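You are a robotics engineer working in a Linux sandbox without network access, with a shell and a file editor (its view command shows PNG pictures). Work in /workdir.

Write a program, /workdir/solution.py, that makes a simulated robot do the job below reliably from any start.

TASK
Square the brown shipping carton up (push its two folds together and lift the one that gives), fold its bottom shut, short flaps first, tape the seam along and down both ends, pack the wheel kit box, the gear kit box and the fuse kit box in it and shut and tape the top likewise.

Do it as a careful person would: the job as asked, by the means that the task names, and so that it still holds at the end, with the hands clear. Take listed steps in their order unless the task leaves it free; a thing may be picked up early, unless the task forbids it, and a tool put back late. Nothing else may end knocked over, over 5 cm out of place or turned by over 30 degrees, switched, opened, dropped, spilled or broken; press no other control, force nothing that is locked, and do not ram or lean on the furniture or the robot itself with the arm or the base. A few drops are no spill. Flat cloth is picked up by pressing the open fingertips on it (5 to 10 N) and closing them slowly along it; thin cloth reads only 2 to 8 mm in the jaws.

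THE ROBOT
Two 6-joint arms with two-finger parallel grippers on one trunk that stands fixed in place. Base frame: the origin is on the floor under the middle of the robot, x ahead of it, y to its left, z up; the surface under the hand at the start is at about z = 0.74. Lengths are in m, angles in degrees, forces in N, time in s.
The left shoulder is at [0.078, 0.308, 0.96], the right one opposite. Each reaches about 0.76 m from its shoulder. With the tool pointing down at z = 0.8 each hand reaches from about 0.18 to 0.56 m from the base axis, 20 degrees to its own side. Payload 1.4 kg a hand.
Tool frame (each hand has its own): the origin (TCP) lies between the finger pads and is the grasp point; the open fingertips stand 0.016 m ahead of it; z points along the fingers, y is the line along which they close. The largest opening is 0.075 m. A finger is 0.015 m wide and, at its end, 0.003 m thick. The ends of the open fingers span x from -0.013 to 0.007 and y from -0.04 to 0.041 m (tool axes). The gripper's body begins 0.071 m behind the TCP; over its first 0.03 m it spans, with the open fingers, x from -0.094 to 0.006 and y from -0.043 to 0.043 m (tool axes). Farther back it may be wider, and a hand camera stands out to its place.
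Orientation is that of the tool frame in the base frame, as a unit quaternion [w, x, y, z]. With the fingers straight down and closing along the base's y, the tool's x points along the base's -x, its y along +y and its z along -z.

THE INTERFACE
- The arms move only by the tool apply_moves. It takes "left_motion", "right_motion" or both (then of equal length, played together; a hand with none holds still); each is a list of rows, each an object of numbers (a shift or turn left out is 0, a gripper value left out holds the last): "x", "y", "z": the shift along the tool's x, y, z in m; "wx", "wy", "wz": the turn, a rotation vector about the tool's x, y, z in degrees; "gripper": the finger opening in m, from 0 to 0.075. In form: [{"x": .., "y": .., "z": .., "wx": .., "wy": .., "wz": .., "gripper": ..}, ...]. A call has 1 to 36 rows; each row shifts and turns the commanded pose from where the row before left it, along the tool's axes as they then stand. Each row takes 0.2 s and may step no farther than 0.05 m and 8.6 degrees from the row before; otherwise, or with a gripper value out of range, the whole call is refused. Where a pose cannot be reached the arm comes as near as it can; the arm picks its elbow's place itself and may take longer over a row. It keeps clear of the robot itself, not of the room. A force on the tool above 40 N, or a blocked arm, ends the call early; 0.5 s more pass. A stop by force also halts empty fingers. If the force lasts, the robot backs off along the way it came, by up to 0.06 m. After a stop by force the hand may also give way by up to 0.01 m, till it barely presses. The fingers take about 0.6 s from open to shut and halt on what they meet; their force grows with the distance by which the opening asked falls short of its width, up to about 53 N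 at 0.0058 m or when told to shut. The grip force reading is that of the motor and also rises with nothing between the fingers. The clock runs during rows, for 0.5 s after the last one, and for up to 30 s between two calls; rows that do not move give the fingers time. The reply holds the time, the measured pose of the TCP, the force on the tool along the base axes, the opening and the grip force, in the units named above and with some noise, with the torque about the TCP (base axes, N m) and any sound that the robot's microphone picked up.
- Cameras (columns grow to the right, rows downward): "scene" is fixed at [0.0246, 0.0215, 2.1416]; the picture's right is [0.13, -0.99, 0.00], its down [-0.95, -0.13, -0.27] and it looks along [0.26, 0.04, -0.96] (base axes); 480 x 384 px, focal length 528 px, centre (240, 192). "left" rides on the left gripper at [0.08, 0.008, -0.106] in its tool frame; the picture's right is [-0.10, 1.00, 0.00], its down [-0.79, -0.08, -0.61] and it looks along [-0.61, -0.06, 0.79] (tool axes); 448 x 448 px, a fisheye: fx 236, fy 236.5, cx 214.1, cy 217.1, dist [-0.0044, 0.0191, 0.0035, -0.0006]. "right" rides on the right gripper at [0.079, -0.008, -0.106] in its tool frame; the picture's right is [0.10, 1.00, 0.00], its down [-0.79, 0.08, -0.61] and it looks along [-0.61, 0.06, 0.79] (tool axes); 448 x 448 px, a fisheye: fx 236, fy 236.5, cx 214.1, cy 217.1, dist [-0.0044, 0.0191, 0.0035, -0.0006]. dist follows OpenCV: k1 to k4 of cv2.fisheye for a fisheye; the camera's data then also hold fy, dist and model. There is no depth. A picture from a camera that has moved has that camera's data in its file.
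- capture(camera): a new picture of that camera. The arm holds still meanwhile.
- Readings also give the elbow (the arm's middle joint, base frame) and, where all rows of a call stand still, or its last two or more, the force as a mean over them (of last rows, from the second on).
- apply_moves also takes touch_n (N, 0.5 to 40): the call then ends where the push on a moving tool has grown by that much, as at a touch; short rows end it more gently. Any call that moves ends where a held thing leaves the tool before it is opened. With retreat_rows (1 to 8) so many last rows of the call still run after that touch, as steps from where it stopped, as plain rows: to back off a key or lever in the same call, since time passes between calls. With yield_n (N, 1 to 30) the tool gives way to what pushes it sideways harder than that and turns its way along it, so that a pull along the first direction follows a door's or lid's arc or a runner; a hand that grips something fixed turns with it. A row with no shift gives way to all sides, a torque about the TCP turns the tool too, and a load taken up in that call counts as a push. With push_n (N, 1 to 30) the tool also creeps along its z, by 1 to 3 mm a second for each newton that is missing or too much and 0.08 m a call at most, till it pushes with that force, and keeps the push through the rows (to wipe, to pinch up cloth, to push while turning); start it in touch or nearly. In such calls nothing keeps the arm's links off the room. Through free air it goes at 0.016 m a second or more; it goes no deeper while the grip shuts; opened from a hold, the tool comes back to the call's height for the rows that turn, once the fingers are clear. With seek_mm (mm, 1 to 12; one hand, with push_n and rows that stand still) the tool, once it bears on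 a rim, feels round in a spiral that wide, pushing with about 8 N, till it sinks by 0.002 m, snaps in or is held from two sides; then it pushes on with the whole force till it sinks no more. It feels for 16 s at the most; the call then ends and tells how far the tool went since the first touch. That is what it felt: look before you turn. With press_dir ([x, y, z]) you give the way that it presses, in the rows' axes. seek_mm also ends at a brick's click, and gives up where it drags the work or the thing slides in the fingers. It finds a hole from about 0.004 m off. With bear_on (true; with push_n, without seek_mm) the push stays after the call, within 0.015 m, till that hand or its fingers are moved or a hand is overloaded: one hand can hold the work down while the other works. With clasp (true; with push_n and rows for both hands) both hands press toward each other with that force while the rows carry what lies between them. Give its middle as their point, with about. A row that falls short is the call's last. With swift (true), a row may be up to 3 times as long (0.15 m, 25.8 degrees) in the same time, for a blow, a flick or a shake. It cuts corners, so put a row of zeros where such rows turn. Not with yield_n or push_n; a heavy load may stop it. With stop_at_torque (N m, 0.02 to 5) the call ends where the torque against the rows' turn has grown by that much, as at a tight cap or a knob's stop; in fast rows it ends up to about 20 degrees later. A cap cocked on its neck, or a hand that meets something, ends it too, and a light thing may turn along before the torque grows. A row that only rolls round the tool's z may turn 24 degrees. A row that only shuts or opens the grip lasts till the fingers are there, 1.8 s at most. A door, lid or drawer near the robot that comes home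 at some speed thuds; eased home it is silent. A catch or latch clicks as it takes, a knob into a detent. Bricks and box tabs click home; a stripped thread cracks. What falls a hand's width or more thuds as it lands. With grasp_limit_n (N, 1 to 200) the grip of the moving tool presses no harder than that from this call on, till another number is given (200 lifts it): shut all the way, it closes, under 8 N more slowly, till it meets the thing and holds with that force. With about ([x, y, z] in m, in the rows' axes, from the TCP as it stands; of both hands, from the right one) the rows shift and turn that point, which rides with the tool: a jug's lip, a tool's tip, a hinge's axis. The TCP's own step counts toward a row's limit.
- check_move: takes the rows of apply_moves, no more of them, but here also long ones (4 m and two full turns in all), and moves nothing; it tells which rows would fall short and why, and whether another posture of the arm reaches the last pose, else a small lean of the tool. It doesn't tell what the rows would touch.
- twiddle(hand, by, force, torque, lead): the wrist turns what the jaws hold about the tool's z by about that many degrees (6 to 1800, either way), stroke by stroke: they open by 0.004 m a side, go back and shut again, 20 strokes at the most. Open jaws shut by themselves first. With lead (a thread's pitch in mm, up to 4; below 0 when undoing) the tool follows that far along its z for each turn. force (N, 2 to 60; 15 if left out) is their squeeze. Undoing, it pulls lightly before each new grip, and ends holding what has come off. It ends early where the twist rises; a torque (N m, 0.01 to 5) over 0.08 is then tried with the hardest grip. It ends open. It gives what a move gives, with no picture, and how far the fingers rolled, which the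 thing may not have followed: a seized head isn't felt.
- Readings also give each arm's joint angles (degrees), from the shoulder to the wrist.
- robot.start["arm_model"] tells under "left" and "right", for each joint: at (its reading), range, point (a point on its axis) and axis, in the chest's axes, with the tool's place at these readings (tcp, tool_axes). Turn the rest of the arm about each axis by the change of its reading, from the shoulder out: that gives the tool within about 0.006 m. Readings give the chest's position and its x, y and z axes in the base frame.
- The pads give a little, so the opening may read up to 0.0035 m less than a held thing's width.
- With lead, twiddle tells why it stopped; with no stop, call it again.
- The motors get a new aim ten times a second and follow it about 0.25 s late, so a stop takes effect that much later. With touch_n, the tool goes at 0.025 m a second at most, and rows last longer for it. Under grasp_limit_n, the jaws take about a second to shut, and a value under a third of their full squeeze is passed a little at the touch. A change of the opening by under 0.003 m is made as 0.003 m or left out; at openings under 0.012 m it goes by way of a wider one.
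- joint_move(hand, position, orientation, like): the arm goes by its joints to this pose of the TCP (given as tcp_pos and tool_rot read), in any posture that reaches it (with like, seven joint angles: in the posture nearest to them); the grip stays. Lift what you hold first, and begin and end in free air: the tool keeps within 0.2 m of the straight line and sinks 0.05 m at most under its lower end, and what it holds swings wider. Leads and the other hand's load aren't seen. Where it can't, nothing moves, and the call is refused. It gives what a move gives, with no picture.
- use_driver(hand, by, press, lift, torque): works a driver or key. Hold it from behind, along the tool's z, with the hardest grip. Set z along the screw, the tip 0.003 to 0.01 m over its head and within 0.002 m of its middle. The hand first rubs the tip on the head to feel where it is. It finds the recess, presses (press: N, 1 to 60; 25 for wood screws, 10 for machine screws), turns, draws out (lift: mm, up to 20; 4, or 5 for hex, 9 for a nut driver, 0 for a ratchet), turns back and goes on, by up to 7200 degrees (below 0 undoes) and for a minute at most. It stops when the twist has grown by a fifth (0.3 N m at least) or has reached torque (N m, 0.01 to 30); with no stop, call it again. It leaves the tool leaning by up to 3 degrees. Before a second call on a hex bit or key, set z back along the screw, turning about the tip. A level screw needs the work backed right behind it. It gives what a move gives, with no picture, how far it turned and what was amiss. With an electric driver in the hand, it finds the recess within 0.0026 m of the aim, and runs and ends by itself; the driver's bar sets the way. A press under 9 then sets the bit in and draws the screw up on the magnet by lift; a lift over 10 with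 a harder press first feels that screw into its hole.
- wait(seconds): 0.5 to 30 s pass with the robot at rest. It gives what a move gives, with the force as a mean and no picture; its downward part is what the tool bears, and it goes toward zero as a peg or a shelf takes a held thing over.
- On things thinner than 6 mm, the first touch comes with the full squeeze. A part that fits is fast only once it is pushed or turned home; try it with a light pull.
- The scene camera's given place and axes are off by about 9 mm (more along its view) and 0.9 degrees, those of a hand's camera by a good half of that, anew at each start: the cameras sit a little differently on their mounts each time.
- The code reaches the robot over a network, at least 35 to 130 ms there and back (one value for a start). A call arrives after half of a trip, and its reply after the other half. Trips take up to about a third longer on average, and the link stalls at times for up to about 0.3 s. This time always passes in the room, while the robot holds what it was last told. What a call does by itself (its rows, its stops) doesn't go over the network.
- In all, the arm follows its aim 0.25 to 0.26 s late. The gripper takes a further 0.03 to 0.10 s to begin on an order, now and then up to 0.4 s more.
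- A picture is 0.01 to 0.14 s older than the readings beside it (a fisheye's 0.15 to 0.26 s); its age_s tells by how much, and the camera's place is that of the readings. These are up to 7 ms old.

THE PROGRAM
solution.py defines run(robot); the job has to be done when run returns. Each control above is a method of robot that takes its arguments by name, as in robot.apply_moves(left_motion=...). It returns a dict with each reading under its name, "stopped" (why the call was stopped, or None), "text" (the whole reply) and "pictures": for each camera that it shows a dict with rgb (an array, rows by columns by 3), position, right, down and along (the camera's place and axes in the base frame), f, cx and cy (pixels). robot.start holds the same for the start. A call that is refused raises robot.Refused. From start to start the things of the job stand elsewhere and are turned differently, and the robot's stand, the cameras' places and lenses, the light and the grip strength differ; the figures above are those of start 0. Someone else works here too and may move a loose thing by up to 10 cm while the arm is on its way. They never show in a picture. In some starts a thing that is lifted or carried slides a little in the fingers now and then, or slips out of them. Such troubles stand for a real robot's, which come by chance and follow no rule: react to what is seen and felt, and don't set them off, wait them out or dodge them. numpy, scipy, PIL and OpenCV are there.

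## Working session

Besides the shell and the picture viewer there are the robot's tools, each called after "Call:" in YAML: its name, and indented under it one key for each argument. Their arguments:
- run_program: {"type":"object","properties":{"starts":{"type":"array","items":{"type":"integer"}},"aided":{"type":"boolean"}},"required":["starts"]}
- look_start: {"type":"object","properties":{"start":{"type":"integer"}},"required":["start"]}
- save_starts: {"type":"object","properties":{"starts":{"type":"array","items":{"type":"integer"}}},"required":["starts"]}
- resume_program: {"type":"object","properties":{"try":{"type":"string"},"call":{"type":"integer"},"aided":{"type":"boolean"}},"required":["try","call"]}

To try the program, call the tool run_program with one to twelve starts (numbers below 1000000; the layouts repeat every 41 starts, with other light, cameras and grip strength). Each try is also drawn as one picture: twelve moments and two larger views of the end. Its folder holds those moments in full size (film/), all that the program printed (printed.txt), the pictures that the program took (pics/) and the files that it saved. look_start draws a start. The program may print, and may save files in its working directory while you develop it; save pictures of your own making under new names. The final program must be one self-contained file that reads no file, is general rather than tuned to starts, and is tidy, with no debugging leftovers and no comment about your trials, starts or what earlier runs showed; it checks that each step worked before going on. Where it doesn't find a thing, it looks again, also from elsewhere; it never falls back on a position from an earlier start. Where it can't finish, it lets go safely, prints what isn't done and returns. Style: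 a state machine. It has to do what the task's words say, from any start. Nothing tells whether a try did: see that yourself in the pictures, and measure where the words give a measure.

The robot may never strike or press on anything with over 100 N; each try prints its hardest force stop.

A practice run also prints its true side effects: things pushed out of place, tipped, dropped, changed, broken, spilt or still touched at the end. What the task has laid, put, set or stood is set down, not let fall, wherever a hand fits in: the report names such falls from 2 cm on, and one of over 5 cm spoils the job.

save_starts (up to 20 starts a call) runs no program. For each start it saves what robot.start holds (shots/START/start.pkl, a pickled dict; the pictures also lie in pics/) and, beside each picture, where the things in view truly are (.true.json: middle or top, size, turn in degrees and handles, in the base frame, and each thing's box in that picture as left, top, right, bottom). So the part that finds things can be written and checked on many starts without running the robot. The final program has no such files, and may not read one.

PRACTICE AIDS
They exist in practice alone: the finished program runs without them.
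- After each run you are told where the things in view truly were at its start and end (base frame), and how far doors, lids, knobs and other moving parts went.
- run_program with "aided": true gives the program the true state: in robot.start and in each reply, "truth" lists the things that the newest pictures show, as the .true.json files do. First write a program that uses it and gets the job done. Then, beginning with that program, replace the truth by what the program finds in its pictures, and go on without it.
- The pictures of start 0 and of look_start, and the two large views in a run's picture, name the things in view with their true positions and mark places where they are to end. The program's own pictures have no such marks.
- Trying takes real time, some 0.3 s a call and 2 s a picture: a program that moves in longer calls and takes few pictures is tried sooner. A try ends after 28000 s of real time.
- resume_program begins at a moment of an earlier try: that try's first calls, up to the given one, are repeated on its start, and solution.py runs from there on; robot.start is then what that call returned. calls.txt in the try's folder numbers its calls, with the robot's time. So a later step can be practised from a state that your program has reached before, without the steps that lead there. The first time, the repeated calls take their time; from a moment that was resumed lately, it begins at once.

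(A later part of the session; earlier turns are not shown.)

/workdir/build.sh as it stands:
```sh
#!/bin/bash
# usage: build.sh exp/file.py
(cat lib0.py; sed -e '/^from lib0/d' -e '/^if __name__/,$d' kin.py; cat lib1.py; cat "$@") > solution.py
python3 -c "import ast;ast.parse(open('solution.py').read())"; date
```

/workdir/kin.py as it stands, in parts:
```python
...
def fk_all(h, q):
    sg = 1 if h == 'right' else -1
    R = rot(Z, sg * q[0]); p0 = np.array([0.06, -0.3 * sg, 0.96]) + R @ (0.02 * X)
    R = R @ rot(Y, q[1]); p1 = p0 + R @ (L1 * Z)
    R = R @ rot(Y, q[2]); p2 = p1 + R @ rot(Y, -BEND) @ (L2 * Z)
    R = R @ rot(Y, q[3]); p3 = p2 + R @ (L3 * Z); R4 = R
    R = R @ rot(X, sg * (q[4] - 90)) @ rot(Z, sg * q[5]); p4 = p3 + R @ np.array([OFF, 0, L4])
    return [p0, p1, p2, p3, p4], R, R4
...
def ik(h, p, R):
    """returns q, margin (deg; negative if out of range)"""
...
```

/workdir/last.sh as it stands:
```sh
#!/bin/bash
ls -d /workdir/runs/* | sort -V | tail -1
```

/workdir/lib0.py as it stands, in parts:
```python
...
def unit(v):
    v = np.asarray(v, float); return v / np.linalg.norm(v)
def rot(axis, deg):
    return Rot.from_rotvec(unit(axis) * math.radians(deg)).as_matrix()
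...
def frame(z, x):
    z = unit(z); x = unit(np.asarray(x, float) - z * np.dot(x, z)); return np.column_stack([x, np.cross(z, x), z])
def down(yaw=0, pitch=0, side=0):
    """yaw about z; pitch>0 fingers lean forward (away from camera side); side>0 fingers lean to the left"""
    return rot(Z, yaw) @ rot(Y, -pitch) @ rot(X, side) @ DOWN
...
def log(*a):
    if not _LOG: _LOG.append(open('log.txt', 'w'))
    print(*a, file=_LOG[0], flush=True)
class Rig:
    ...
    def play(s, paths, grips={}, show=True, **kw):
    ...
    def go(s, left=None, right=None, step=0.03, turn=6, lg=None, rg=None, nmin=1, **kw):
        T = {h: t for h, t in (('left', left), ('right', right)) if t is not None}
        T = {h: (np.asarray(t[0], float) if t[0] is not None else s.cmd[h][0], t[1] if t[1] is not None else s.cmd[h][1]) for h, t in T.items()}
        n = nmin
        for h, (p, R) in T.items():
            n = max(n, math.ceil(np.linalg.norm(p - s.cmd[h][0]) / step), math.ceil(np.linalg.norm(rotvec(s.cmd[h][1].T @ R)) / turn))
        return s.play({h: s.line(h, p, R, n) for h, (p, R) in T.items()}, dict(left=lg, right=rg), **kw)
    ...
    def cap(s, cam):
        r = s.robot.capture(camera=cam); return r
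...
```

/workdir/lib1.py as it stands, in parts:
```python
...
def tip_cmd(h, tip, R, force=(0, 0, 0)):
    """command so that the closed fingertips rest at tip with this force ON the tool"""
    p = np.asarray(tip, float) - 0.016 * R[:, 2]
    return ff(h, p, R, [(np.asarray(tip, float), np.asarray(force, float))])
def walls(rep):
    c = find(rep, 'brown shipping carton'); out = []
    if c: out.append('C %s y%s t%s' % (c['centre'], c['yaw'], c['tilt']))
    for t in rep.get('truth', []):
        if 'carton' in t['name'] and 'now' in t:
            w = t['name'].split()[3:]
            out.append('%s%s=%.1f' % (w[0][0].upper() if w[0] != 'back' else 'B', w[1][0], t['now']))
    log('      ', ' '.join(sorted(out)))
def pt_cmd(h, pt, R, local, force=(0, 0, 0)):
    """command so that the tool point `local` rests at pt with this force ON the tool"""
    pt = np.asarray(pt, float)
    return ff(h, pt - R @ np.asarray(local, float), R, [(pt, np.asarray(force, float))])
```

```bash
cd /workdir && cut -c1-200 $(./last.sh)/log.txt
```

```text
t4.2 l p[0.4205 0.0235 0.8121] e[-4.5 9.3 -1.0] er[1.8 -0.1 -0.6] F[-6.6 3.1 0.6] T[0.13, 0.02, -0.03] g0.0000/38 q[25, 45, 88, 32, 60, 28] 
t4.2 r p[0.4184 -0.3997 0.8276] e[-6.6 2.4 3.6] er[-0.7 0.9 -0.2] F[-7.1 3.5 -0.8] T[-0.05, 0.09, -0.05] g0.0749/0 q[-18, 42, 83, 60, 79, -19] 
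t6.6 l p[0.4197 0.0183 0.7534] e[7.4 -0.8 27.4] er[-1.8 -0.9 0.0] F[-0.9 3.1 9.0] T[0.03, -0.11, -0.03] g0.0000/38 q[25, 53, 88, 24, 61, 30] 
t6.6 r p[0.4256 -0.3974 0.7640] e[7.0 1.9 15.2] er[-0.1 -1.2 -0.2] F[0.6 1.1 5.6] T[-0.15, -0.02, -0.02] g0.0746/0 q[-18, 50, 85, 49, 77, -19] 
t9.2 l p[0.4199 0.0162 0.7537] e[6.6 14.4 18.7] er[0.9 0.3 1.3] F[-3.0 6.9 10.1] T[0.13, -0.01, -0.05] g0.0000/38 q[26, 53, 88, 24, 60, 30] 
t9.2 r p[0.4272 -0.3367 0.7646] e[12.2 -33.3 3.5] er[-6.6 -2.5 0.1] F[4.4 -7.0 4.7] T[-0.26, -0.06, -0.02] g0.0749/0 q[-10, 47, 91, 45, 76, -11] 
       Bb=0.0 Bt=0.0 Bw=178.0 C [0.422, -0.11, 0.742] y-89.0 t0 Fb=0.0 Ft=0.0 Lb=0.0 Lt=0.0 Lw=2.0
t12.8 l p[0.4159 0.0052 0.7557] e[13.3 93.9 -44.0] er[17.3 3.7 8.0] F[-6.0 28.6 7.5] T[0.24, -0.23, -0.13] g0.0000/37 q[27, 53, 88, 24, 60, 30] 
t12.8 r p[0.4265 -0.3239 0.7652] e[30.9 -98.4 -14.9] er[-19.6 -8.2 0.8] F[3.4 -22.8 4.6] T[-0.34, -0.14, 0.05] g0.0752/0 q[-9, 47, 91, 45, 75, -10] 
       Bb=0.0 Bt=0.0 Bw=178.0 C [0.419, -0.106, 0.742] y-88.0 t0 Fb=0.0 Ft=0.0 Lb=0.0 Lt=0.0 Lw=2.0
t15.5 l p[0.4112 0.0018 0.7556] e[2.8 70.5 -28.3] er[13.7 3.4 5.1] F[-6.1 21.4 5.7] T[0.16, -0.05, 0.01] g0.0000/37 q[27, 53, 88, 24, 60, 30] 
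t15.5 r p[0.4296 -0.3288 0.7808] e[21.6 -84.1 -28.5] er[-16.8 -6.2 0.6] F[1.5 -19.5 -3.0] T[-0.16, -0.17, 0.02] g0.0752/0 q[-9, 44, 91, 46, 76, -10] 
       Bb=0.0 Bt=0.0 Bw=178.0 C [0.419, -0.111, 0.747] y-87.0 t2 Fb=0.3 Ft=0.0 Lb=0.0 Lt=0.0 Lw=2.0
t19.8 l p[0.4122 0.0082 0.7526] e[-2.4 2.6 17.5] er[0.1 1.4 -0.3] F[-1.4 4.0 7.9] T[0.1, 0.01, -0.08] g0.0000/38 q[25, 54, 91, 18, 53, 30] 
t19.8 r p[0.4296 -0.3113 0.8820] e[6.1 -57.6 -17.1] er[-13.0 -2.1 0.1] F[-0.7 -11.6 0.7] T[-0.51, -0.06, 0.11] g0.0749/1 q[-7, 34, 84, 63, 76, -8] 
       Bb=0.0 Bt=0.0 Bw=178.0 C [0.418, -0.106, 0.777] y-87.0 t19 Fb=0.3 Ft=0.0 Lb=0.0 Lt=0.0 Lw=2.0
t23.3 l p[0.4336 0.0431 0.7495] e[18.8 31.0 21.9] er[-0.8 0.5 2.7] F[-1.5 20.5 13.7] T[0.05, -0.12, -0.2] g0.0000/37 q[16, 56, 97, 5, 41, 31] 
t23.3 r p[0.4466 -0.2112 0.8979] e[23.5 -80.6 22.2] er[-11.9 -7.4 -1.9] F[-2.3 -24.2 14.3] T[0.66, 0.12, 0.47] g0.0752/0 q[6, 31, 85, 56, 76, 7] 
       Bb=0.0 Bt=0.0 Bw=178.0 C [0.437, -0.059, 0.801] y-88.0 t33 Fb=0.3 Ft=0.0 Lb=0.0 Lt=0.0 Lw=2.0
t24.8 l p[0.4248 0.0892 0.7573] e[-0.2 31.1 -51.9] er[9.3 1.6 3.1] F[5.7 7.0 -10.4] T[0.11, -0.14, -0.07] g0.0000/37 q[12, 50, 100, 15, 46, 22] 
t26.8 l p[0.3787 0.1861 0.9507] e[3.7 -8.9 -9.3] er[-1.9 -0.2 0.2] F[-0.2 -0.5 -2.5] T[-0.07, -0.06, 0.06] g0.0000/38 q[8, 20, 90, 66, 68, 9] 
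       Bb=0.0 Bt=0.2 Bw=178.0 C [0.403, 0.051, 0.793] y-83.0 t23 Fb=0.3 Ft=0.8 Lb=0.1 Lt=-0.3 Lw=2.0
t30.0 r p[0.4307 -0.0432 0.8579] e[8.6 -18.6 46.1] er[7.1 -0.2 2.6] F[-5.4 -20.0 12.9] T[2.39, 0.04, 0.7] g0.0752/0 q[25, 45, 72, 54, 70, 24] 
   >> ['heard: thud, thud, thud']
       Bb=0.0 Bt=0.2 Bw=178.0 C [0.408, 0.135, 0.789] y-82.0 t21 Fb=0.1 Ft=0.6 Lb=0.2 Lt=-0.3 Lw=2.0
t33.9 r p[0.4261 -0.1994 0.8790] e[2.6 1.4 -6.0] er[-1.2 0.2 -0.8] F[5.6 -0.4 -1.0] T[-0.05, 0.0, -0.06] g0.0749/0 q[1, 35, 88, 56, 56, 2] 
       Bb=-1.0 Bt=-0.6 Bw=178.0 C [0.405, 0.105, 0.749] y-85.0 t3 Fb=0.1 Ft=0.6 Lb=0.3 Lt=-0.3 Lw=2.0
t36.2 r p[0.4231 -0.2687 0.9383] e[-0.4 2.1 -6.7] er[-0.1 0.5 -0.4] F[-2.8 1.4 -3.0] T[0.0, -0.03, -0.05] g0.0749/0 q[-9, 35, 75, 77, 56, -11] 
       Bb=-1.0 Bw=178.0 C [0.405, 0.105, 0.749] y-85.0 t3 Fb=0.1 Ft=0.6 Lb=0.3 Lt=-0.3 Lw=2.0
```

```bash
cd /workdir
cat >> lib1.py <<'EOF'
def wall(rep):
    for t in rep.get('truth', []):
        if 'carton' in t['name'] and t['name'].endswith('wall'): return 180 - t['now'] if 'back' in t['name'] else t['now']
EOF
cat > exp/e15.py <<'EOF'
def run(robot):
    g = Rig(robot)
    C = np.array([0.425, -0.16, 0.74]); w = 0.075
    L = C + 0.11 * Y; Rf = C - 0.26 * Y
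    RL = down(0, 0, -35); RR = down(0, 0, -3); lo = (0, -w / 2, 0.016); hi = (0, w / 2, 0.016)
    g.go(left=tip_cmd('left', L + 0.055 * Y + 0.06 * Z, RL), right=tip_cmd('right', Rf - 0.015 * Y + 0.06 * Z, RR), lg=0, rg=0)
    g.go(left=tip_cmd('left', L + 0.045 * Y, RL, 6 * Z), right=tip_cmd('right', Rf - 0.015 * Y, RR, 6 * Z), step=0.01)
    L = L + 0.045 * Y; Rf = Rf + 0.045 * Y; H = Rf + 0.15 * Y
    g.go(left=tip_cmd('left', L, RL, 6 * Z + 4 * Y), right=tip_cmd('right', Rf - 0.005 * Y, RR, 3 * Z - 8 * Y), step=0.01)
    for F in (8, 12, 16, 20, 24, 28, 32):
        g.go(left=tip_cmd('left', L, RL, 5 * Z + F * Y), right=tip_cmd('right', Rf - 0.005 * Y + 0.02 * Z, RR, -F * Y - 2 * Z), step=0.008)
        r = g.cap('scene'); walls(r)
        if wall(r) > 4: break
    else: return
    def both(a):
        t = math.radians(a); f = np.interp(a, [8, 20, 40, 90], [F, 8, 4, 2])
        e = -math.cos(t) * Y + math.sin(t) * Z; n = -math.sin(t) * Y - math.cos(t) * Z
        return tip_cmd('left', L, down(0, 0, -35 - max(a - 30, 0) / 4), 5 * Z + f * Y), tip_cmd('right', H + 0.15 * e - 0.005 * Y - np.interp(a, [8, 90], [0.003, 0.02]) * Z, down(0, 0, np.interp(a, [8, 45, 100], [-3, 5, 20])), -f * Y)
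    def sweep(A):
        P = [both(a) for a in A]
        g.play({'left': [p[0] for p in P], 'right': [p[1] for p in P]})
        walls(g.cap('scene'))
    sweep(np.linspace(10, 45, 10)); sweep(np.linspace(50, 112, 13)); sweep(np.linspace(106, 40, 10))
    def fork(a):
        t = math.radians(a); corner = H + 0.15 * (-math.cos(t) * Y + math.sin(t) * Z) + 0.007 * Z
        lam = np.interp(a, [30, 90, 155], [50, 42, 15]); R = down(0, 0, lam); k = math.radians(lam); s = 0.05 * math.sin(max(t, 1.2) - k) / math.sin(max(t, 1.2))
        up = np.interp(a, [30, 80, 95], [0.012, 0.008, 0])
        return pt_cmd('right', corner + s * Y + up * Z, R, (0, 0.025, 0.016), np.interp(a, [70, 100], [0, 2]) * unit(-Y * np.interp(a, [90, 120], [1, 0]) + Z))
    g.go(right=(g.cmd['right'][0] - 0.05 * Y + 0.02 * Z, None))
    p, R = fork(45)
    g.go(right=(p - 0.05 * Y + 0.02 * Z, R), rg=0.05)
    walls(g.cap('scene'))
    g.go(right=(p, R), step=0.015)
    A = np.linspace(50, 112, 14)
    g.play({'left': [both(a)[0] for a in A], 'right': [fork(a) for a in A]})
    walls(g.cap('scene')); g.cap('right')
    g.go(left=tip_cmd('left', L + 0.05 * Y + 0.06 * Z, down(0, 0, -55)))
    g.go(left=(L + 0.2 * Y + 0.22 * Z - 0.05 * X, down(0, 0, -20)))
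    walls(g.cap('scene'))
    g.play({'right': [fork(a) for a in np.linspace(115, 153, 12)]})
    walls(g.cap('scene'))
    g.play({'right': [fork(a) for a in np.linspace(150, 85, 16)]})
    walls(g.cap('scene'))
    g.go(right=(g.cmd['right'][0] + 0.06 * Z - 0.06 * Y, None), step=0.012)
    robot.wait(seconds=2)
    walls(g.cap('scene'))
EOF
./build.sh exp/e15.py
```

```text
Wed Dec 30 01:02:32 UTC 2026
```

Call:
run_program:
  starts: [32]
  aided: true

```text
start 32: the program ran to its end; ended at 48 s after 34 calls; force stops 0; side effects: none; picture: runs/019_start32/film.png
truly, at the start (base frame, m): brown shipping carton middle [0.425, -0.16, 0.742], turned -90.0 degrees; wheel kit box middle [0.425, 0.185, 0.765], turned -90.0 degrees; brown shipping carton inside top [0.38, -0.16, 0.818], turned -90.0 degrees; gear kit box middle [0.517, 0.185, 0.768], turned -90.0 degrees; fuse kit box middle [0.337, 0.185, 0.762], turned -90.0 degrees; oak board middle [0.35, 0.44, 0.865], turned -90.0 degrees; battery lead middle [0.444, 0.623, 0.854], turned -90.0 degrees; brown shipping carton back wall middle [0.425, -0.31, 0.751], turned to 178.0 degrees (shut 90.0, open 0.0); battery lead middle [0.48, 0.623, 0.854], turned -90.0 degrees; brown shipping carton back bottom flap middle [0.336, -0.31, 0.751], turned to 0.0 degrees (shut 90.0, open 0.0); sanding block middle [0.51, 0.4, 0.865], turned -90.0 degrees; brown shipping carton back top flap middle [0.514, -0.31, 0.751], turned to 0.0 degrees (shut 90.0, open 0.0); brown shipping carton front bottom flap middle [0.336, -0.16, 0.742], turned to 0.0 degrees (shut 90.0, open 0.0); brown shipping carton left wall middle [0.425, -0.125, 0.748], turned to 2.0 degrees (shut 90.0, open 0.0);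 brown shipping carton left bottom flap middle [0.34, -0.125, 0.748], turned to 0.0 degrees (shut 90.0, open 0.0); brown shipping carton front top flap middle [0.514, -0.16, 0.742], turned to 0.0 degrees (shut 90.0, open 0.0)
truly, at the end (base frame, m): brown shipping carton middle [0.437, -0.125, 0.742], turned -90.0 degrees; wheel kit box middle [0.425, 0.185, 0.765], turned -90.0 degrees; gear kit box middle [0.52, 0.192, 0.768], turned -91.0 degrees; fuse kit box middle [0.337, 0.185, 0.762], turned -90.0 degrees; brown shipping carton right wall middle [0.437, -0.237, 0.819], turned to 90.3 degrees (shut 90.0, open 0.0); brown shipping carton right bottom flap middle [0.352, -0.237, 0.819], turned to -0.0 degrees (shut 90.0, open 0.0); brown shipping carton back wall middle [0.437, -0.124, 0.895], turned to 89.7 degrees (shut 90.0, open 0.0); brown shipping carton right top flap middle [0.522, -0.237, 0.819], turned to -0.0 degrees (shut 90.0, open 0.0); brown shipping carton back bottom flap middle [0.348, -0.124, 0.895], turned to 0.0 degrees (shut 90.0, open 0.0); brown shipping carton back top flap middle [0.526, -0.125, 0.895], turned to 0.0 degrees (shut 90.0, open 0.0); order board middle [0.425, 0.185, 0.744], turned -90.0 degrees; brown shipping carton left bottom flap middle [0.352, -0.013, 0.819], turned to -0.0 degrees (shut 90.0, open 0.0); brown shipping carton left wall middle [0.437, -0.013, 0.819], turned to 90.3 degrees (shut 90.0, open 0.0); sanding block middle [0.51, 0.4, 0.865], turned -90.0 degrees; oak board middle [0.35, 0.44, 0.865], turned -90.0 degrees; brown shipping carton front bottom flap middle [0.348, -0.125, 0.742], turned to 0.4 degrees (shut 90.0, open 0.0)
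truly, parts that move: brown shipping carton back wall turns from 90 (shut) to 0 (open) degrees: 178 at the start, 45 to 178 on the way, 89.7 at the end; brown shipping carton back bottom flap turns from 90 (shut) to 0 (open) degrees: 0 at the start, 0 to 0 on the way, 0 at the end; brown shipping carton back top flap turns from 90 (shut) to 0 (open) degrees: 0 at the start, 0 to 0 on the way, 0 at the end; brown shipping carton front bottom flap turns from 90 (shut) to 0 (open) degrees: 0 at the start, 0 to 0.5 on the way, 0.4 at the end; brown shipping carton left wall turns from 90 (shut) to 0 (open) degrees: 2 at the start, 2 to 135 on the way, 90.3 at the end; brown shipping carton left bottom flap turns from 90 (shut) to 0 (open) degrees: 0 at the start, 0 to 0 on the way, -0 at the end; brown shipping carton front top flap turns from 90 (shut) to 0 (open) degrees: 0 at the start, 0 to 0.1 on the way, 0.1 at the end; brown shipping carton left top flap turns from 90 (shut) to 0 (open) degrees: 0 at the start, 0 to 0 on the way, 0 at the end
```

```bash
cd /workdir && cut -c1-200 $(./last.sh)/log.txt
```

```text
t4.2 l p[0.4202 0.0232 0.8122] e[-4.8 9.0 -0.9] er[1.8 -0.0 -0.5] F[-6.8 3.2 0.6] T[0.13, 0.02, -0.03] g0.0000/38 q[25, 45, 88, 32, 60, 28] 
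t4.2 r p[0.4193 -0.4284 0.8194] e[-5.7 5.8 3.4] er[0.7 0.2 -0.5] F[-6.3 2.7 -0.5] T[0.06, 0.05, -0.05] g0.0000/38 q[-17, 40, 87, 52, 92, -16] 
t6.6 l p[0.4189 0.0183 0.7534] e[6.6 -0.8 27.4] er[-1.8 -0.5 -0.0] F[-1.8 4.5 10.0] T[0.04, 0.0, -0.03] g0.0000/38 q[25, 53, 88, 25, 61, 30] 
t6.6 r p[0.4214 -0.4298 0.7549] e[4.2 -0.0 14.3] er[-0.2 -0.8 -0.2] F[-2.0 0.6 7.2] T[0.05, 0.0, -0.03] g0.0000/38 q[-17, 48, 90, 42, 92, -17] 
t9.4 l p[0.4187 0.0166 0.7537] e[5.4 14.8 18.7] er[1.0 0.6 1.3] F[-5.3 8.0 10.4] T[0.13, -0.03, -0.02] g0.0000/38 q[26, 53, 88, 25, 60, 30] 
t9.4 r p[0.4264 -0.3791 0.7552] e[10.2 -39.1 8.4] er[-8.0 -1.8 0.0] F[4.5 -7.8 5.6] T[-0.2, -0.06, -0.01] g0.0000/37 q[-10, 46, 93, 40, 94, -10] 
t11.1 l p[0.4200 0.0136 0.7541] e[4.8 31.2 4.7] er[4.2 1.4 2.5] F[-7.0 13.5 8.8] T[0.09, -0.09, 0.02] g0.0000/37 q[26, 53, 88, 24, 60, 30] 
t11.1 r p[0.4221 -0.3639 0.7669] e[-0.6 -21.9 -11.7] er[-4.4 0.3 -0.1] F[1.5 -5.8 -3.8] T[-0.08, -0.05, -0.04] g0.0000/38 q[-9, 45, 93, 43, 91, -9] 
       Bb=0.0 Bt=0.0 Bw=178.0 C [0.421, -0.103, 0.745] y-89.0 t2 Fb=0.0 Ft=0.0 Lb=0.0 Lt=0.0 Lw=2.0
t12.4 l p[0.4196 0.0124 0.7546] e[5.5 46.6 -5.2] er[7.2 2.2 3.7] F[-4.3 16.1 7.0] T[0.12, 0.0, -0.08] g0.0000/37 q[26, 53, 88, 24, 60, 30] 
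t12.4 r p[0.4220 -0.3626 0.7682] e[2.5 -39.3 -10.4] er[-7.8 -0.5 -0.3] F[4.8 -9.2 -3.0] T[-0.1, -0.05, -0.01] g0.0000/38 q[-8, 45, 93, 43, 91, -9] 
       Bb=0.0 Bt=0.0 Bw=178.0 C [0.421, -0.103, 0.745] y-89.0 t2 Fb=0.0 Ft=0.0 Lb=0.0 Lt=0.0 Lw=2.0
t13.7 l p[0.4196 0.0110 0.7549] e[7.6 61.4 -15.7] er[10.1 2.8 5.0] F[-4.0 19.6 6.5] T[0.03, -0.02, -0.08] g0.0000/37 q[26, 53, 88, 24, 60, 30] 
t13.7 r p[0.4222 -0.3612 0.7685] e[6.4 -56.5 -10.9] er[-11.2 -1.4 -0.1] F[1.5 -13.4 -2.9] T[0.08, 0.01, 0.06] g0.0000/37 q[-8, 44, 93, 43, 90, -9] 
       Bb=0.0 Bt=0.0 Bw=178.0 C [0.421, -0.103, 0.745] y-89.0 t2 Fb=0.0 Ft=0.0 Lb=0.0 Lt=0.0 Lw=2.0
t15.0 l p[0.4154 0.0055 0.7554] e[6.4 71.6 -26.6] er[13.1 3.2 5.6] F[-7.8 22.8 6.5] T[0.11, -0.13, -0.07] g0.0000/37 q[27, 53, 88, 24, 60, 30] 
t15.0 r p[0.4229 -0.3640 0.7697] e[11.4 -77.6 -11.3] er[-15.9 -2.6 0.2] F[3.4 -17.0 -1.7] T[0.07, -0.04, -0.02] g0.0000/37 q[-8, 44, 93, 43, 92, -9] 
       Bb=0.0 Bt=-0.0 Bw=172.9 C [0.42, -0.108, 0.742] y-89.0 t0 Fb=0.0 Ft=0.0 Lb=0.0 Lt=0.0 Lw=7.1
t17.8 l p[0.4166 0.0101 0.7536] e[1.7 8.2 15.8] er[1.4 0.9 0.5] F[-0.4 4.0 7.7] T[0.15, 0.04, 0.04] g0.0000/38 q[25, 54, 89, 22, 57, 30] 
t17.8 r p[0.4227 -0.3570 0.8401] e[-0.9 -37.3 -11.8] er[-7.7 0.4 0.2] F[-0.9 -8.1 -1.9] T[-0.12, -0.12, 0.13] g0.0000/38 q[-8, 37, 88, 56, 89, -8] 
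       Bb=0.0 Bt=-0.0 Bw=172.3 C [0.42, -0.106, 0.762] y-88.0 t11 Fb=0.0 Ft=0.0 Lb=0.0 Lt=0.0 Lw=7.7
t21.2 l p[0.4167 0.0143 0.7496] e[1.9 2.2 22.0] er[-1.8 1.2 -0.7] F[-0.9 5.4 8.2] T[0.04, 0.01, 0.01] g0.0000/37 q[20, 57, 97, 4, 40, 32] 
t21.2 r p[0.4279 -0.1818 0.8812] e[3.2 -11.2 4.8] er[-1.9 -1.2 -0.0] F[2.5 -2.4 1.9] T[-0.07, 0.04, 0.04] g0.0000/37 q[9, 33, 86, 56, 71, 9] 
       Bb=0.0 Bt=0.0 Bw=70.1 C [0.432, -0.107, 0.745] y-89.0 t1 Fb=0.5 Ft=0.1 Lb=0.0 Lt=0.0 Lw=109.9 Rb=-0.0 Rt=-0.0 Rw=109.9
t23.9 l p[0.4166 0.0106 0.7527] e[1.6 10.1 14.0] er[-2.7 2.5 1.5] F[-2.0 8.2 6.7] T[-0.05, -0.09, 0.05] g0.0000/38 q[24, 54, 90, 19, 54, 31] 
t23.9 r p[0.4253 -0.3232 0.8533] e[1.9 4.0 10.2] er[0.6 -0.8 -0.7] F[0.1 0.1 3.0] T[0.08, 0.07, -0.06] g0.0000/38 q[-7, 36, 87, 58, 82, -6] 
       Bb=0.0 Bt=0.0 Bw=129.7 C [0.431, -0.109, 0.742] y-90.0 t0 Fb=0.5 Ft=0.1 Lb=0.0 Lt=0.0 Lw=50.3 Rb=-0.0
t25.1 r p[0.4274 -0.3738 0.8675] e[4.0 3.4 4.4] er[-0.2 -1.6 -1.4] F[-7.2 1.7 0.0] T[0.06, -0.07, -0.09] g0.0000/38 q[-13, 36, 83, 62, 83, -12] 
t27.2 r p[0.4239 -0.3886 0.8761] e[-1.1 2.1 0.1] er[-6.2 -0.3 0.2] F[-9.4 5.4 -0.3] T[-0.12, 0.0, -0.01] g0.0495/0 q[-26, 54, 61, 87, 53, -34] 
   >> ['right hand out of reach, approached as far as the arm can: row 7 (row 7: joint 4 at its end (1 is at the shoulder); short by 0.003 m and 4.0 degrees)']
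       Bb=0.0 Bt=0.0 Bw=132.8 C [0.431, -0.109, 0.742] y-90.0 t0 Fb=0.5 Ft=0.1 Lb=0.0 Lt=0.0 Lw=47.2 Rb=-0.0
t28.7 r p[0.4167 -0.3489 0.8477] e[-8.3 -8.2 -8.3] er[-4.8 1.7 0.2] F[6.1 -6.3 0.6] T[0.02, 0.02, 0.07] g0.0495/0 q[-22, 51, 73, 76, 51, -29] 
t32.1 l p[0.4168 0.0145 0.7493] e[2.0 2.4 21.7] er[-2.4 1.0 -0.8] F[-0.6 7.1 7.1] T[-0.4, 0.02, -0.03] g0.0000/38 q[20, 57, 97, 3, 39, 32] 
t32.1 r p[0.4219 -0.1592 0.8606] e[-1.3 -12.3 -18.7] er[-4.4 0.6 -0.3] F[3.0 -5.9 3.5] T[0.19, 0.03, 0.12] g0.0495/0 q[9, 36, 90, 51, 63, 10] 
       Bb=0.0 Bt=0.0 Bw=45.0 C [0.433, -0.121, 0.749] y-89.0 t4 Fb=0.5 Ft=0.1 Lb=0.0 Lt=0.0 Lw=135.0 Rb=-0.0 Rt=-0.0 Rw=135.0
t33.8 l p[0.4258 0.0596 0.7906] e[0.8 1.5 -18.6] er[2.3 0.1 0.9] F[3.8 0.2 -5.9] T[-0.05, -0.05, 0.07] g0.0000/38 q[15, 48, 100, 13, 40, 25] 
t35.8 l p[0.3794 0.1869 0.9524] e[4.4 -8.1 -7.6] er[-1.9 -0.1 0.4] F[0.7 -0.3 -2.9] T[-0.07, -0.07, 0.03] g0.0000/38 q[8, 20, 90, 67, 68, 9] 
       Bb=0.0 Bt=0.0 Bw=51.8 C [0.43, -0.098, 0.742] y-89.0 t0 Fb=0.4 Ft=0.1 Lb=-0.0 Lw=128.2 Rb=-0.0 Rt=-0.0 Rw=128.2
t38.9 r p[0.4324 -0.0434 0.8559] e[10.1 5.5 40.1] er[4.7 -1.4 -0.3] F[-5.2 -9.3 20.8] T[0.72, 0.05, 0.17] g0.0495/0 q[26, 44, 74, 52, 73, 28] 
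       Bb=0.0 Bt=0.0 Bw=45.0 C [0.439, -0.015, 0.742] y-89.0 t0 Fb=0.4 Ft=0.1 Lb=-0.0 Lw=135.0 Rb=-0.0 Rt=-0.0 Rw=135.0
t42.9 r p[0.4221 -0.2237 0.8832] e[-2.3 8.5 -11.6] er[-3.4 0.8 -1.2] F[-3.3 0.7 -0.9] T[0.04, -0.03, -0.03] g0.0498/0 q[-4, 36, 88, 59, 51, -4] 
       Bb=0.0 Bt=0.0 Bw=73.3 C [0.437, -0.125, 0.742] y-90.0 t0 Fb=0.4 Ft=0.1 Lb=-0.0 Lw=106.7 Rb=-0.0 Rt=-0.0 Rw=106.7
t45.2 r p[0.4250 -0.2794 0.9443] e[0.6 12.8 -10.5] er[-4.4 -0.5 -0.6] F[-5.9 2.9 -0.9] T[0.05, -0.04, -0.06] g0.0495/0 q[-12, 36, 74, 79, 52, -14] 
       Bb=0.0 Bt=0.0 Bw=89.7 C [0.437, -0.125, 0.742] y-90.0 t0 Lb=-0.0 Lw=90.3 Rb=-0.0 Rt=-0.0 Rw=90.3
```

```bash
cd /workdir
grep -ho '{"name": "carton leaflet[^}]*}' runs/017*/pics/*.json shots/*/pics/*.true.json | head -3; tail -3 runs/019_start32/calls.txt
cat > geo.py <<'EOF'
from kin import *
def hand_pts(w):
    P=[]
    for s in (-1,1):
        P+=[(-0.003,s*(w/2+0.002),0.010,0.005),(0.003,s*(w/2+0.012),-0.03,0.004),(-0.03,s*(w/2+0.012),-0.03,0.004),(0.003,s*(w/2+0.026),-0.068,0.004),(-0.075,s*(w/2+0.026),-0.068,0.004)]
        P+=[(x,s*0.045,z,0.004) for x in (-0.09,0.002) for z in (-0.075,-0.098)]
    P+=[(-0.044,0,-0.125,0.032),(-0.044,0,-0.167,0.042),(0.08,0,-0.112,0.02),(0.03,0,-0.112,0.01)]
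    return np.array(P)
def arm_pts(h,p,R,w=0.075):
    H=hand_pts(w); q,m=ik(h,p,R); J,_,_=fk_all(h,q)
    pts=np.c_[p+H[:,:3]@R.T,H[:,3]]
    A=[np.r_[J[2],0.042]]+[np.r_[J[1]+(J[2]-J[1])*t,0.035] for t in (0,0.33,0.66)]
    return np.vstack([pts,A]),q,m
def boxd(P,c,half,R=np.eye(3)):
    d=np.abs((P[:,:3]-c)@R)-half
    return np.linalg.norm(np.maximum(d,0),axis=1)+np.minimum(d.max(1),0)-P[:,3]
def room(W):
    x,y=W
    def B(x0,x1,y0,y1,z0,z1): return (np.array([x0+x1,y0+y1,z0+z1])/2,np.array([x1-x0,y1-y0,z1-z0])/2,np.eye(3))
    Rl=rot(Z,3.4)@rot(Y,20)
    return dict(table=B(x-0.2,x+0.5,y-0.875,y+0.1,0.6,0.74),kits=B(x-0.115,x+0.12,y-0.05,y+0.05,0.7,0.79),bench=B(x-0.2,x+0.5,y+0.14,y+0.8,0.6,0.885),
      leaflet=(np.array([x+0.178,y-0.157,0.74])+Rl@np.array([0.02,0,0.14]),np.array([0.02,0.21,0.142]),Rl),gun=B(x-0.15,x+0.24,y-0.82,y-0.61,0.7,0.80),slab=B(-0.3,0.16,-0.45,0.45,0.85,0.91))
def clear(P,obs):
    d={k:boxd(P,*v).min() for k,v in obs.items()}; k=min(d,key=d.get); return d[k],k
WS=[(0.375,0.285),(0.375,0.235),(0.425,0.135),(0.425,0.285),(0.475,0.085),(0.475,0.185),(0.475,0.285),(0.525,0.085),(0.525,0.235),(0.575,0.135)]
EOF
cat > t_clasp.py <<'EOF'
from geo import *
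import itertools
def clasp(h,c,yaw,phi,beta,cam):
    """phi: direction of wrist offset about the long axis: 0 = toward the robot, 90 = up"""
    Rz=rot(Z,yaw); n=Rz@(Y if h=='left' else -Y); d=Rz@(-math.cos(math.radians(phi))*X+math.sin(math.radians(phi))*Z); b=math.radians(beta)
    z=-(math.cos(b)*n+math.sin(b)*d); R=frame(z,cam*d)
    return c+0.113*n-R@np.array([-0.003,0,0.016]),R
if __name__=='__main__':
  for h in ('left','right'):
    out=[]
    for yaw,phi0,b0,b1,cam in itertools.product((0,20),(0,20,40),(0,15,30),(-15,0,15,30),(1,-1)):
        worst=(99,99); res=[]
        for W in WS:
            obs=room(W); mm=99; cc=(9,'')
            for t in np.linspace(0,1,5):
                c=np.array([W[0]-0.04,W[1]-0.31,0.818+min(t*4,1)*0.05])
                P,q,m=arm_pts(h,*clasp(h,c,yaw,phi0+90*t,b0+(b1-b0)*t,cam)); mm=min(mm,m); cc=min(cc,clear(P,obs))
            res.append((mm,cc))
        sc=min(min(m/10,c[0]/0.02) for m,c in res)
        out.append((sc,yaw,phi0,b0,b1,cam,[int(m) for m,c in res],min(c for m,c in res)))
    for o in sorted(out,reverse=True)[:8]: print(h,o)
EOF
time python3 t_clasp.py
```

```text
32 45.2 s apply_moves
33 47.9 s wait
34 48.0 s capture
left (np.float64(-0.7834877791403176), 0, 40, 30, 15, -1, [0, 1, 18, 9, 20, 12, 9, 18, 9, 13], (np.float64(-0.015669755582806352), 'slab'))
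left (np.float64(-0.9843828155031928), 0, 40, 30, 0, -1, [-9, -8, 7, 0, 19, 12, 2, 24, 7, 17], (np.float64(-0.015669755582806352), 'slab'))
left (np.float64(-1.2279390237376162), 0, 40, 15, 15, -1, [-7, -12, 5, 8, 18, 12, 9, 18, 9, 13], (np.float64(-0.018120486508509986), 'kits'))
left (np.float64(-1.2279390237376162), 0, 40, 15, 0, -1, [-9, -12, 5, 0, 18, 12, 2, 24, 7, 17], (np.float64(-0.018120486508509986), 'kits'))
left (np.float64(-2.3208899682402007), 0, 0, 0, 30, 1, [-19, -17, -20, -8, -23, -7, 2, -19, 6, -9], (np.float64(-0.01400000000000031), 'kits'))
left (np.float64(-2.592625882550162), 20, 40, 30, 30, -1, [-25, -7, 17, -10, 28, 14, 1, 33, 15, 30], (np.float64(-0.044266671803894674), 'slab'))
left (np.float64(-2.592625882550162), 20, 40, 30, 15, -1, [-25, -7, 17, -10, 28, 14, 1, 33, 15, 32], (np.float64(-0.044266671803894674), 'slab'))
left (np.float64(-3.17276452791923), 0, 20, 30, 30, 1, [-21, -22, -27, -7, -31, -10, 5, -27, 6, -13], (np.float64(0.0007731039685739717), 'kits'))
right (np.float64(-3.7870818987124535), 0, 20, 30, 30, 1, [-12, 13, -1, 0, -19, 0, 11, -37, 1, -35], (np.float64(-0.003994028219671514), 'gun'))
right (np.float64(-4.600529443362058), 0, 20, 15, 30, 1, [6, 3, -8, 8, -31, 0, 9, -46, 1, -35], (np.float64(-0.02134560684857153), 'gun'))
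right (np.float64(-4.771236127653173), 0, 20, 30, 15, 1, [-12, 13, -10, 0, -30, -8, 11, -47, -4, -42], (np.float64(-0.003994028219671514), 'gun'))
right (np.float64(-4.771236127653173), 0, 20, 15, 15, 1, [6, 3, -10, 8, -31, -8, 9, -47, -4, -42], (np.float64(-0.02134560684857153), 'gun'))
right (np.float64(-4.8191316091100305), 0, 0, 30, 30, 1, [-45, -43, -16, -31, -33, -14, -19, -48, -6, -21], (np.float64(-0.024000000000000653), 'gun'))
right (np.float64(-4.8191316091100305), 0, 0, 30, 15, 1, [-45, -43, -16, -31, -33, -14, -19, -48, -6, -36], (np.float64(-0.024000000000000653), 'gun'))
right (np.float64(-5.313151638195933), 0, 40, 30, 15, 1, [16, 6, -16, 13, -37, -17, 4, -53, -20, -50], (np.float64(0.0122729887244773), 'table'))
right (np.float64(-5.313151638195933), 0, 40, 15, 15, 1, [9, 6, -16, 9, -37, -17, 4, -53, -20, -50], (np.float64(-0.019011372685876014), 'gun'))
real	0m5.205s
user	0m5.255s
sys	0m0.068s
```

```bash
cd /workdir && cat > t_clasp.py <<'EOF'
from geo import *
import itertools
def clasp(h,c,yaw,pitch,lean):
    s=1 if h=='left' else -1
    R=down(yaw,pitch,-s*lean)
    return c+0.113*s*(rot(Z,yaw)@Y)-R@np.array([-0.003,0,0.016]),R
if __name__=='__main__':
  for yaw in (-15,0,15,30):
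   for lean in (35,50):
    for z in (0.818,0.91):
      row=[]
      for W in WS:
        obs=room(W); c=np.array([W[0]-0.06,W[1]-0.31,z]); ok=[]
        for pitch in range(-60,100,5):
            if all((lambda P,q,m: m>2 and clear(P,obs)[0]>0.01)(*arm_pts(h,*clasp(h,c,yaw,pitch,lean),0)) for h in ('left','right')): ok.append(pitch)
        row.append('%d..%d'%(min(ok),max(ok)) if ok else '-')
      print(yaw,lean,z,' '.join('%8s'%r for r in row))
EOF
time python3 t_clasp.py; python3 -c "
from geo import *; print(WS)"
```

```text
-15 35 0.818  -30..-5  -30..-5  -15..50  -20..50    5..65   -5..60  -10..60   20..70    5..65   25..70
-15 35 0.91  -20..35  -20..35   -5..65  -10..65   15..80    0..70   -5..80   25..85   10..80   30..85
-15 50 0.818 -35..-10 -40..-10  -25..50  -25..45    0..50  -10..50  -15..50   15..50    0..50   25..50
-15 50 0.91  -25..25  -30..25  -20..75  -15..60    5..85   -5..80   -5..80   20..85   10..80   30..85
0 35 0.818  -50..50  -45..50  -25..65  -40..60  -15..70  -25..70  -30..70    0..70  -15..70    5..70
0 35 0.91  -35..40  -30..40  -15..80  -25..75    0..85  -10..85  -20..80    5..85   -5..85   15..90
0 50 0.818  -55..50  -50..50  -25..65  -45..60   -5..65  -20..65  -35..65    5..65  -20..65    5..65
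0 50 0.91  -40..65  -35..70   -5..85  -35..80   10..85  -10..85  -25..85   15..90  -10..85   15..90
15 35 0.818  -30..-5  -30..-5  -15..55  -20..55    0..65  -10..65  -10..60   10..70    0..70   15..70
15 35 0.91  -20..35  -15..35    0..85  -10..80   15..85    5..85    0..85   20..90   10..85   25..90
15 50 0.818 -35..-10 -30..-10   -5..50  -20..45   20..65    0..65  -10..60   30..65    5..65   30..65
15 50 0.91  -20..25  -10..25   15..75  -10..70   40..70   15..85    0..80   45..80   15..85   40..90
30 35 0.818 -15..-15 -15..-15     0..5    -5..5   15..60    5..60    5..60   30..70   15..70   40..70
30 35 0.91   -5..35    0..35   15..35    5..35   30..80   20..85   15..85   40..85   25..85   45..90
30 50 0.818        -        -        -        -        -   25..50   15..45        -   30..65        -
30 50 0.91    0..25   10..25        -   15..25        -   40..75   25..80        -   40..85        -
[(0.375, 0.285), (0.375, 0.235), (0.425, 0.135), (0.425, 0.285), (0.475, 0.085), (0.475, 0.185), (0.475, 0.285), (0.525, 0.085), (0.525, 0.235), (0.575, 0.135)]
real	0m2.716s
user	0m2.862s
sys	0m0.040s
```

```bash
cd /workdir && cat >> lib1.py <<'EOF'
def clasp(h, c, yaw, pitch, lean, gap=0.0, F=0.0, load=0.0):
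    s = 1 if h == 'left' else -1; n = s * (rot(Z, yaw) @ Y)
    return pt_cmd(h, c + (0.115 + gap) * n, down(yaw, pitch, -s * lean), (-0.003, 0, 0.016), F * n - load * Z)
def clasp2(*a, **k):
    return dict(left=clasp('left', *a, **k), right=clasp('right', *a, **k))
def cstate(rep):
    T = {t['name'].replace('brown shipping carton', '').strip(): t for t in rep.get('truth', []) if 'carton' in t['name']}
    log('      ', ' '.join('%s%s' % (k.replace(' wall', ''), T[k]['centre']) for k in ('', 'back wall', 'left wall', 'right wall') if k in T))
EOF
cat > exp/e16.py <<'EOF'
def run(robot):
    g = Rig(robot)
    c = np.array([0.437 - 0.025, -0.125, 0.818])
    g.go(**clasp2(c + 0.1 * Z, 0, 55, 38, 0.05), lg=0, rg=0)
    g.go(**clasp2(c, 0, 55, 38, 0.02))
    g.go(**clasp2(c, 0, 55, 38, 0.0, 6), step=0.008)
    r = g.cap('scene'); walls(r); cstate(r)
    for dz, pitch in ((0.04, 45), (0.08, 25), (0.105, 0), (0.105, -15)):
        g.go(**clasp2(c + dz * Z, 0, pitch, 38, 0.0, 6, 0.5), step=0.012, turn=4)
        r = g.cap('scene'); walls(r); cstate(r)
    g.go(**clasp2(c + 0.07 * Z, 0, -15, 38, 0.0, 6, 0), step=0.008)
    r = g.cap('scene'); walls(r); cstate(r)
    g.go(**clasp2(c + 0.07 * Z, 0, -10, 38, 0.03), step=0.008)
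    r = g.cap('scene'); walls(r); cstate(r)
EOF
./build.sh exp/e16.py
```

```text
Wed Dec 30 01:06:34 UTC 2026
```

Call:
resume_program:
  try: "019_start32"
  call: 33
  aided: true

```text
start 32: the program ran to its end; ended at 66 s after 16 calls; force stops 0; side effects: none; picture: runs/020_start32/film.png
truly, at the start (base frame, m): brown shipping carton middle [0.425, -0.16, 0.742], turned -90.0 degrees; wheel kit box middle [0.425, 0.185, 0.765], turned -90.0 degrees; brown shipping carton inside top [0.38, -0.16, 0.818], turned -90.0 degrees; gear kit box middle [0.517, 0.185, 0.768], turned -90.0 degrees; fuse kit box middle [0.337, 0.185, 0.762], turned -90.0 degrees; oak board middle [0.35, 0.44, 0.865], turned -90.0 degrees; battery lead middle [0.444, 0.623, 0.854], turned -90.0 degrees; brown shipping carton back wall middle [0.425, -0.31, 0.751], turned to 178.0 degrees (shut 90.0, open 0.0); battery lead middle [0.48, 0.623, 0.854], turned -90.0 degrees; brown shipping carton back bottom flap middle [0.336, -0.31, 0.751], turned to 0.0 degrees (shut 90.0, open 0.0); sanding block middle [0.51, 0.4, 0.865], turned -90.0 degrees; brown shipping carton back top flap middle [0.514, -0.31, 0.751], turned to 0.0 degrees (shut 90.0, open 0.0); brown shipping carton front bottom flap middle [0.336, -0.16, 0.742], turned to 0.0 degrees (shut 90.0, open 0.0); brown shipping carton left wall middle [0.425, -0.125, 0.748], turned to 2.0 degrees (shut 90.0, open 0.0); brown shipping carton left bottom flap middle [0.34, -0.125, 0.748], turned to 0.0 degrees (shut 90.0, open 0.0); brown shipping carton front top flap middle [0.514, -0.16, 0.742], turned to 0.0 degrees (shut 90.0, open 0.0)
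truly, at the end (base frame, m): brown shipping carton middle [0.332, -0.124, 0.866], turned -82.0 degrees; wheel kit box middle [0.425, 0.185, 0.765], turned -90.0 degrees; brown shipping carton inside top [0.408, -0.113, 0.911], turned -82.0 degrees; gear kit box middle [0.52, 0.192, 0.768], turned -91.0 degrees; fuse kit box middle [0.337, 0.185, 0.762], turned -90.0 degrees; brown shipping carton right wall middle [0.425, -0.236, 0.866], turned to 80.1 degrees (shut 90.0, open 0.0); brown shipping carton left wall middle [0.394, -0.015, 0.866], turned to 80.1 degrees (shut 90.0, open 0.0); brown shipping carton right bottom flap middle [0.425, -0.236, 0.951], turned to -0.0 degrees (shut 90.0, open 0.0); brown shipping carton left bottom flap middle [0.394, -0.015, 0.951], turned to -0.0 degrees (shut 90.0, open 0.0); brown shipping carton right top flap middle [0.425, -0.236, 0.782], turned to -0.0 degrees (shut 90.0, open 0.0); brown shipping carton left top flap middle [0.394, -0.016, 0.782], turned to 1.0 degrees (shut 90.0, open 0.0); brown shipping carton back wall middle [0.486, -0.128, 0.866], turned to 99.9 degrees (shut 90.0, open 0.0); brown shipping carton back bottom flap middle [0.486, -0.128, 0.955], turned to 0.0 degrees (shut 90.0, open 0.0); brown shipping carton front bottom flap middle [0.333, -0.124, 0.955], turned to 0.5 degrees (shut 90.0, open 0.0); brown shipping carton back top flap middle [0.486, -0.128, 0.778], turned to 0.0 degrees (shut 90.0, open 0.0); brown shipping carton front top flap middle [0.333, -0.124, 0.778], turned to 1.4 degrees (shut 90.0, open 0.0)
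truly, parts that move: brown shipping carton back wall turns from 90 (shut) to 0 (open) degrees: 178 at the start, 45 to 178 on the way, 99.9 at the end; brown shipping carton back bottom flap turns from 90 (shut) to 0 (open) degrees: 0 at the start, 0 to 0 on the way, 0 at the end; brown shipping carton back top flap turns from 90 (shut) to 0 (open) degrees: 0 at the start, 0 to 0 on the way, 0 at the end; brown shipping carton front bottom flap turns from 90 (shut) to 0 (open) degrees: 0 at the start, 0 to 0.5 on the way, 0.5 at the end; brown shipping carton left wall turns from 90 (shut) to 0 (open) degrees: 2 at the start, 2 to 135 on the way, 80.1 at the end; brown shipping carton left bottom flap turns from 90 (shut) to 0 (open) degrees: 0 at the start, 0 to 0 on the way, -0 at the end; brown shipping carton front top flap turns from 90 (shut) to 0 (open) degrees: 0 at the start, 0 to 2.2 on the way, 1.4 at the end; brown shipping carton left top flap turns from 90 (shut) to 0 (open) degrees: 0 at the start, 0 to 1.1 on the way, 1 at the end
```

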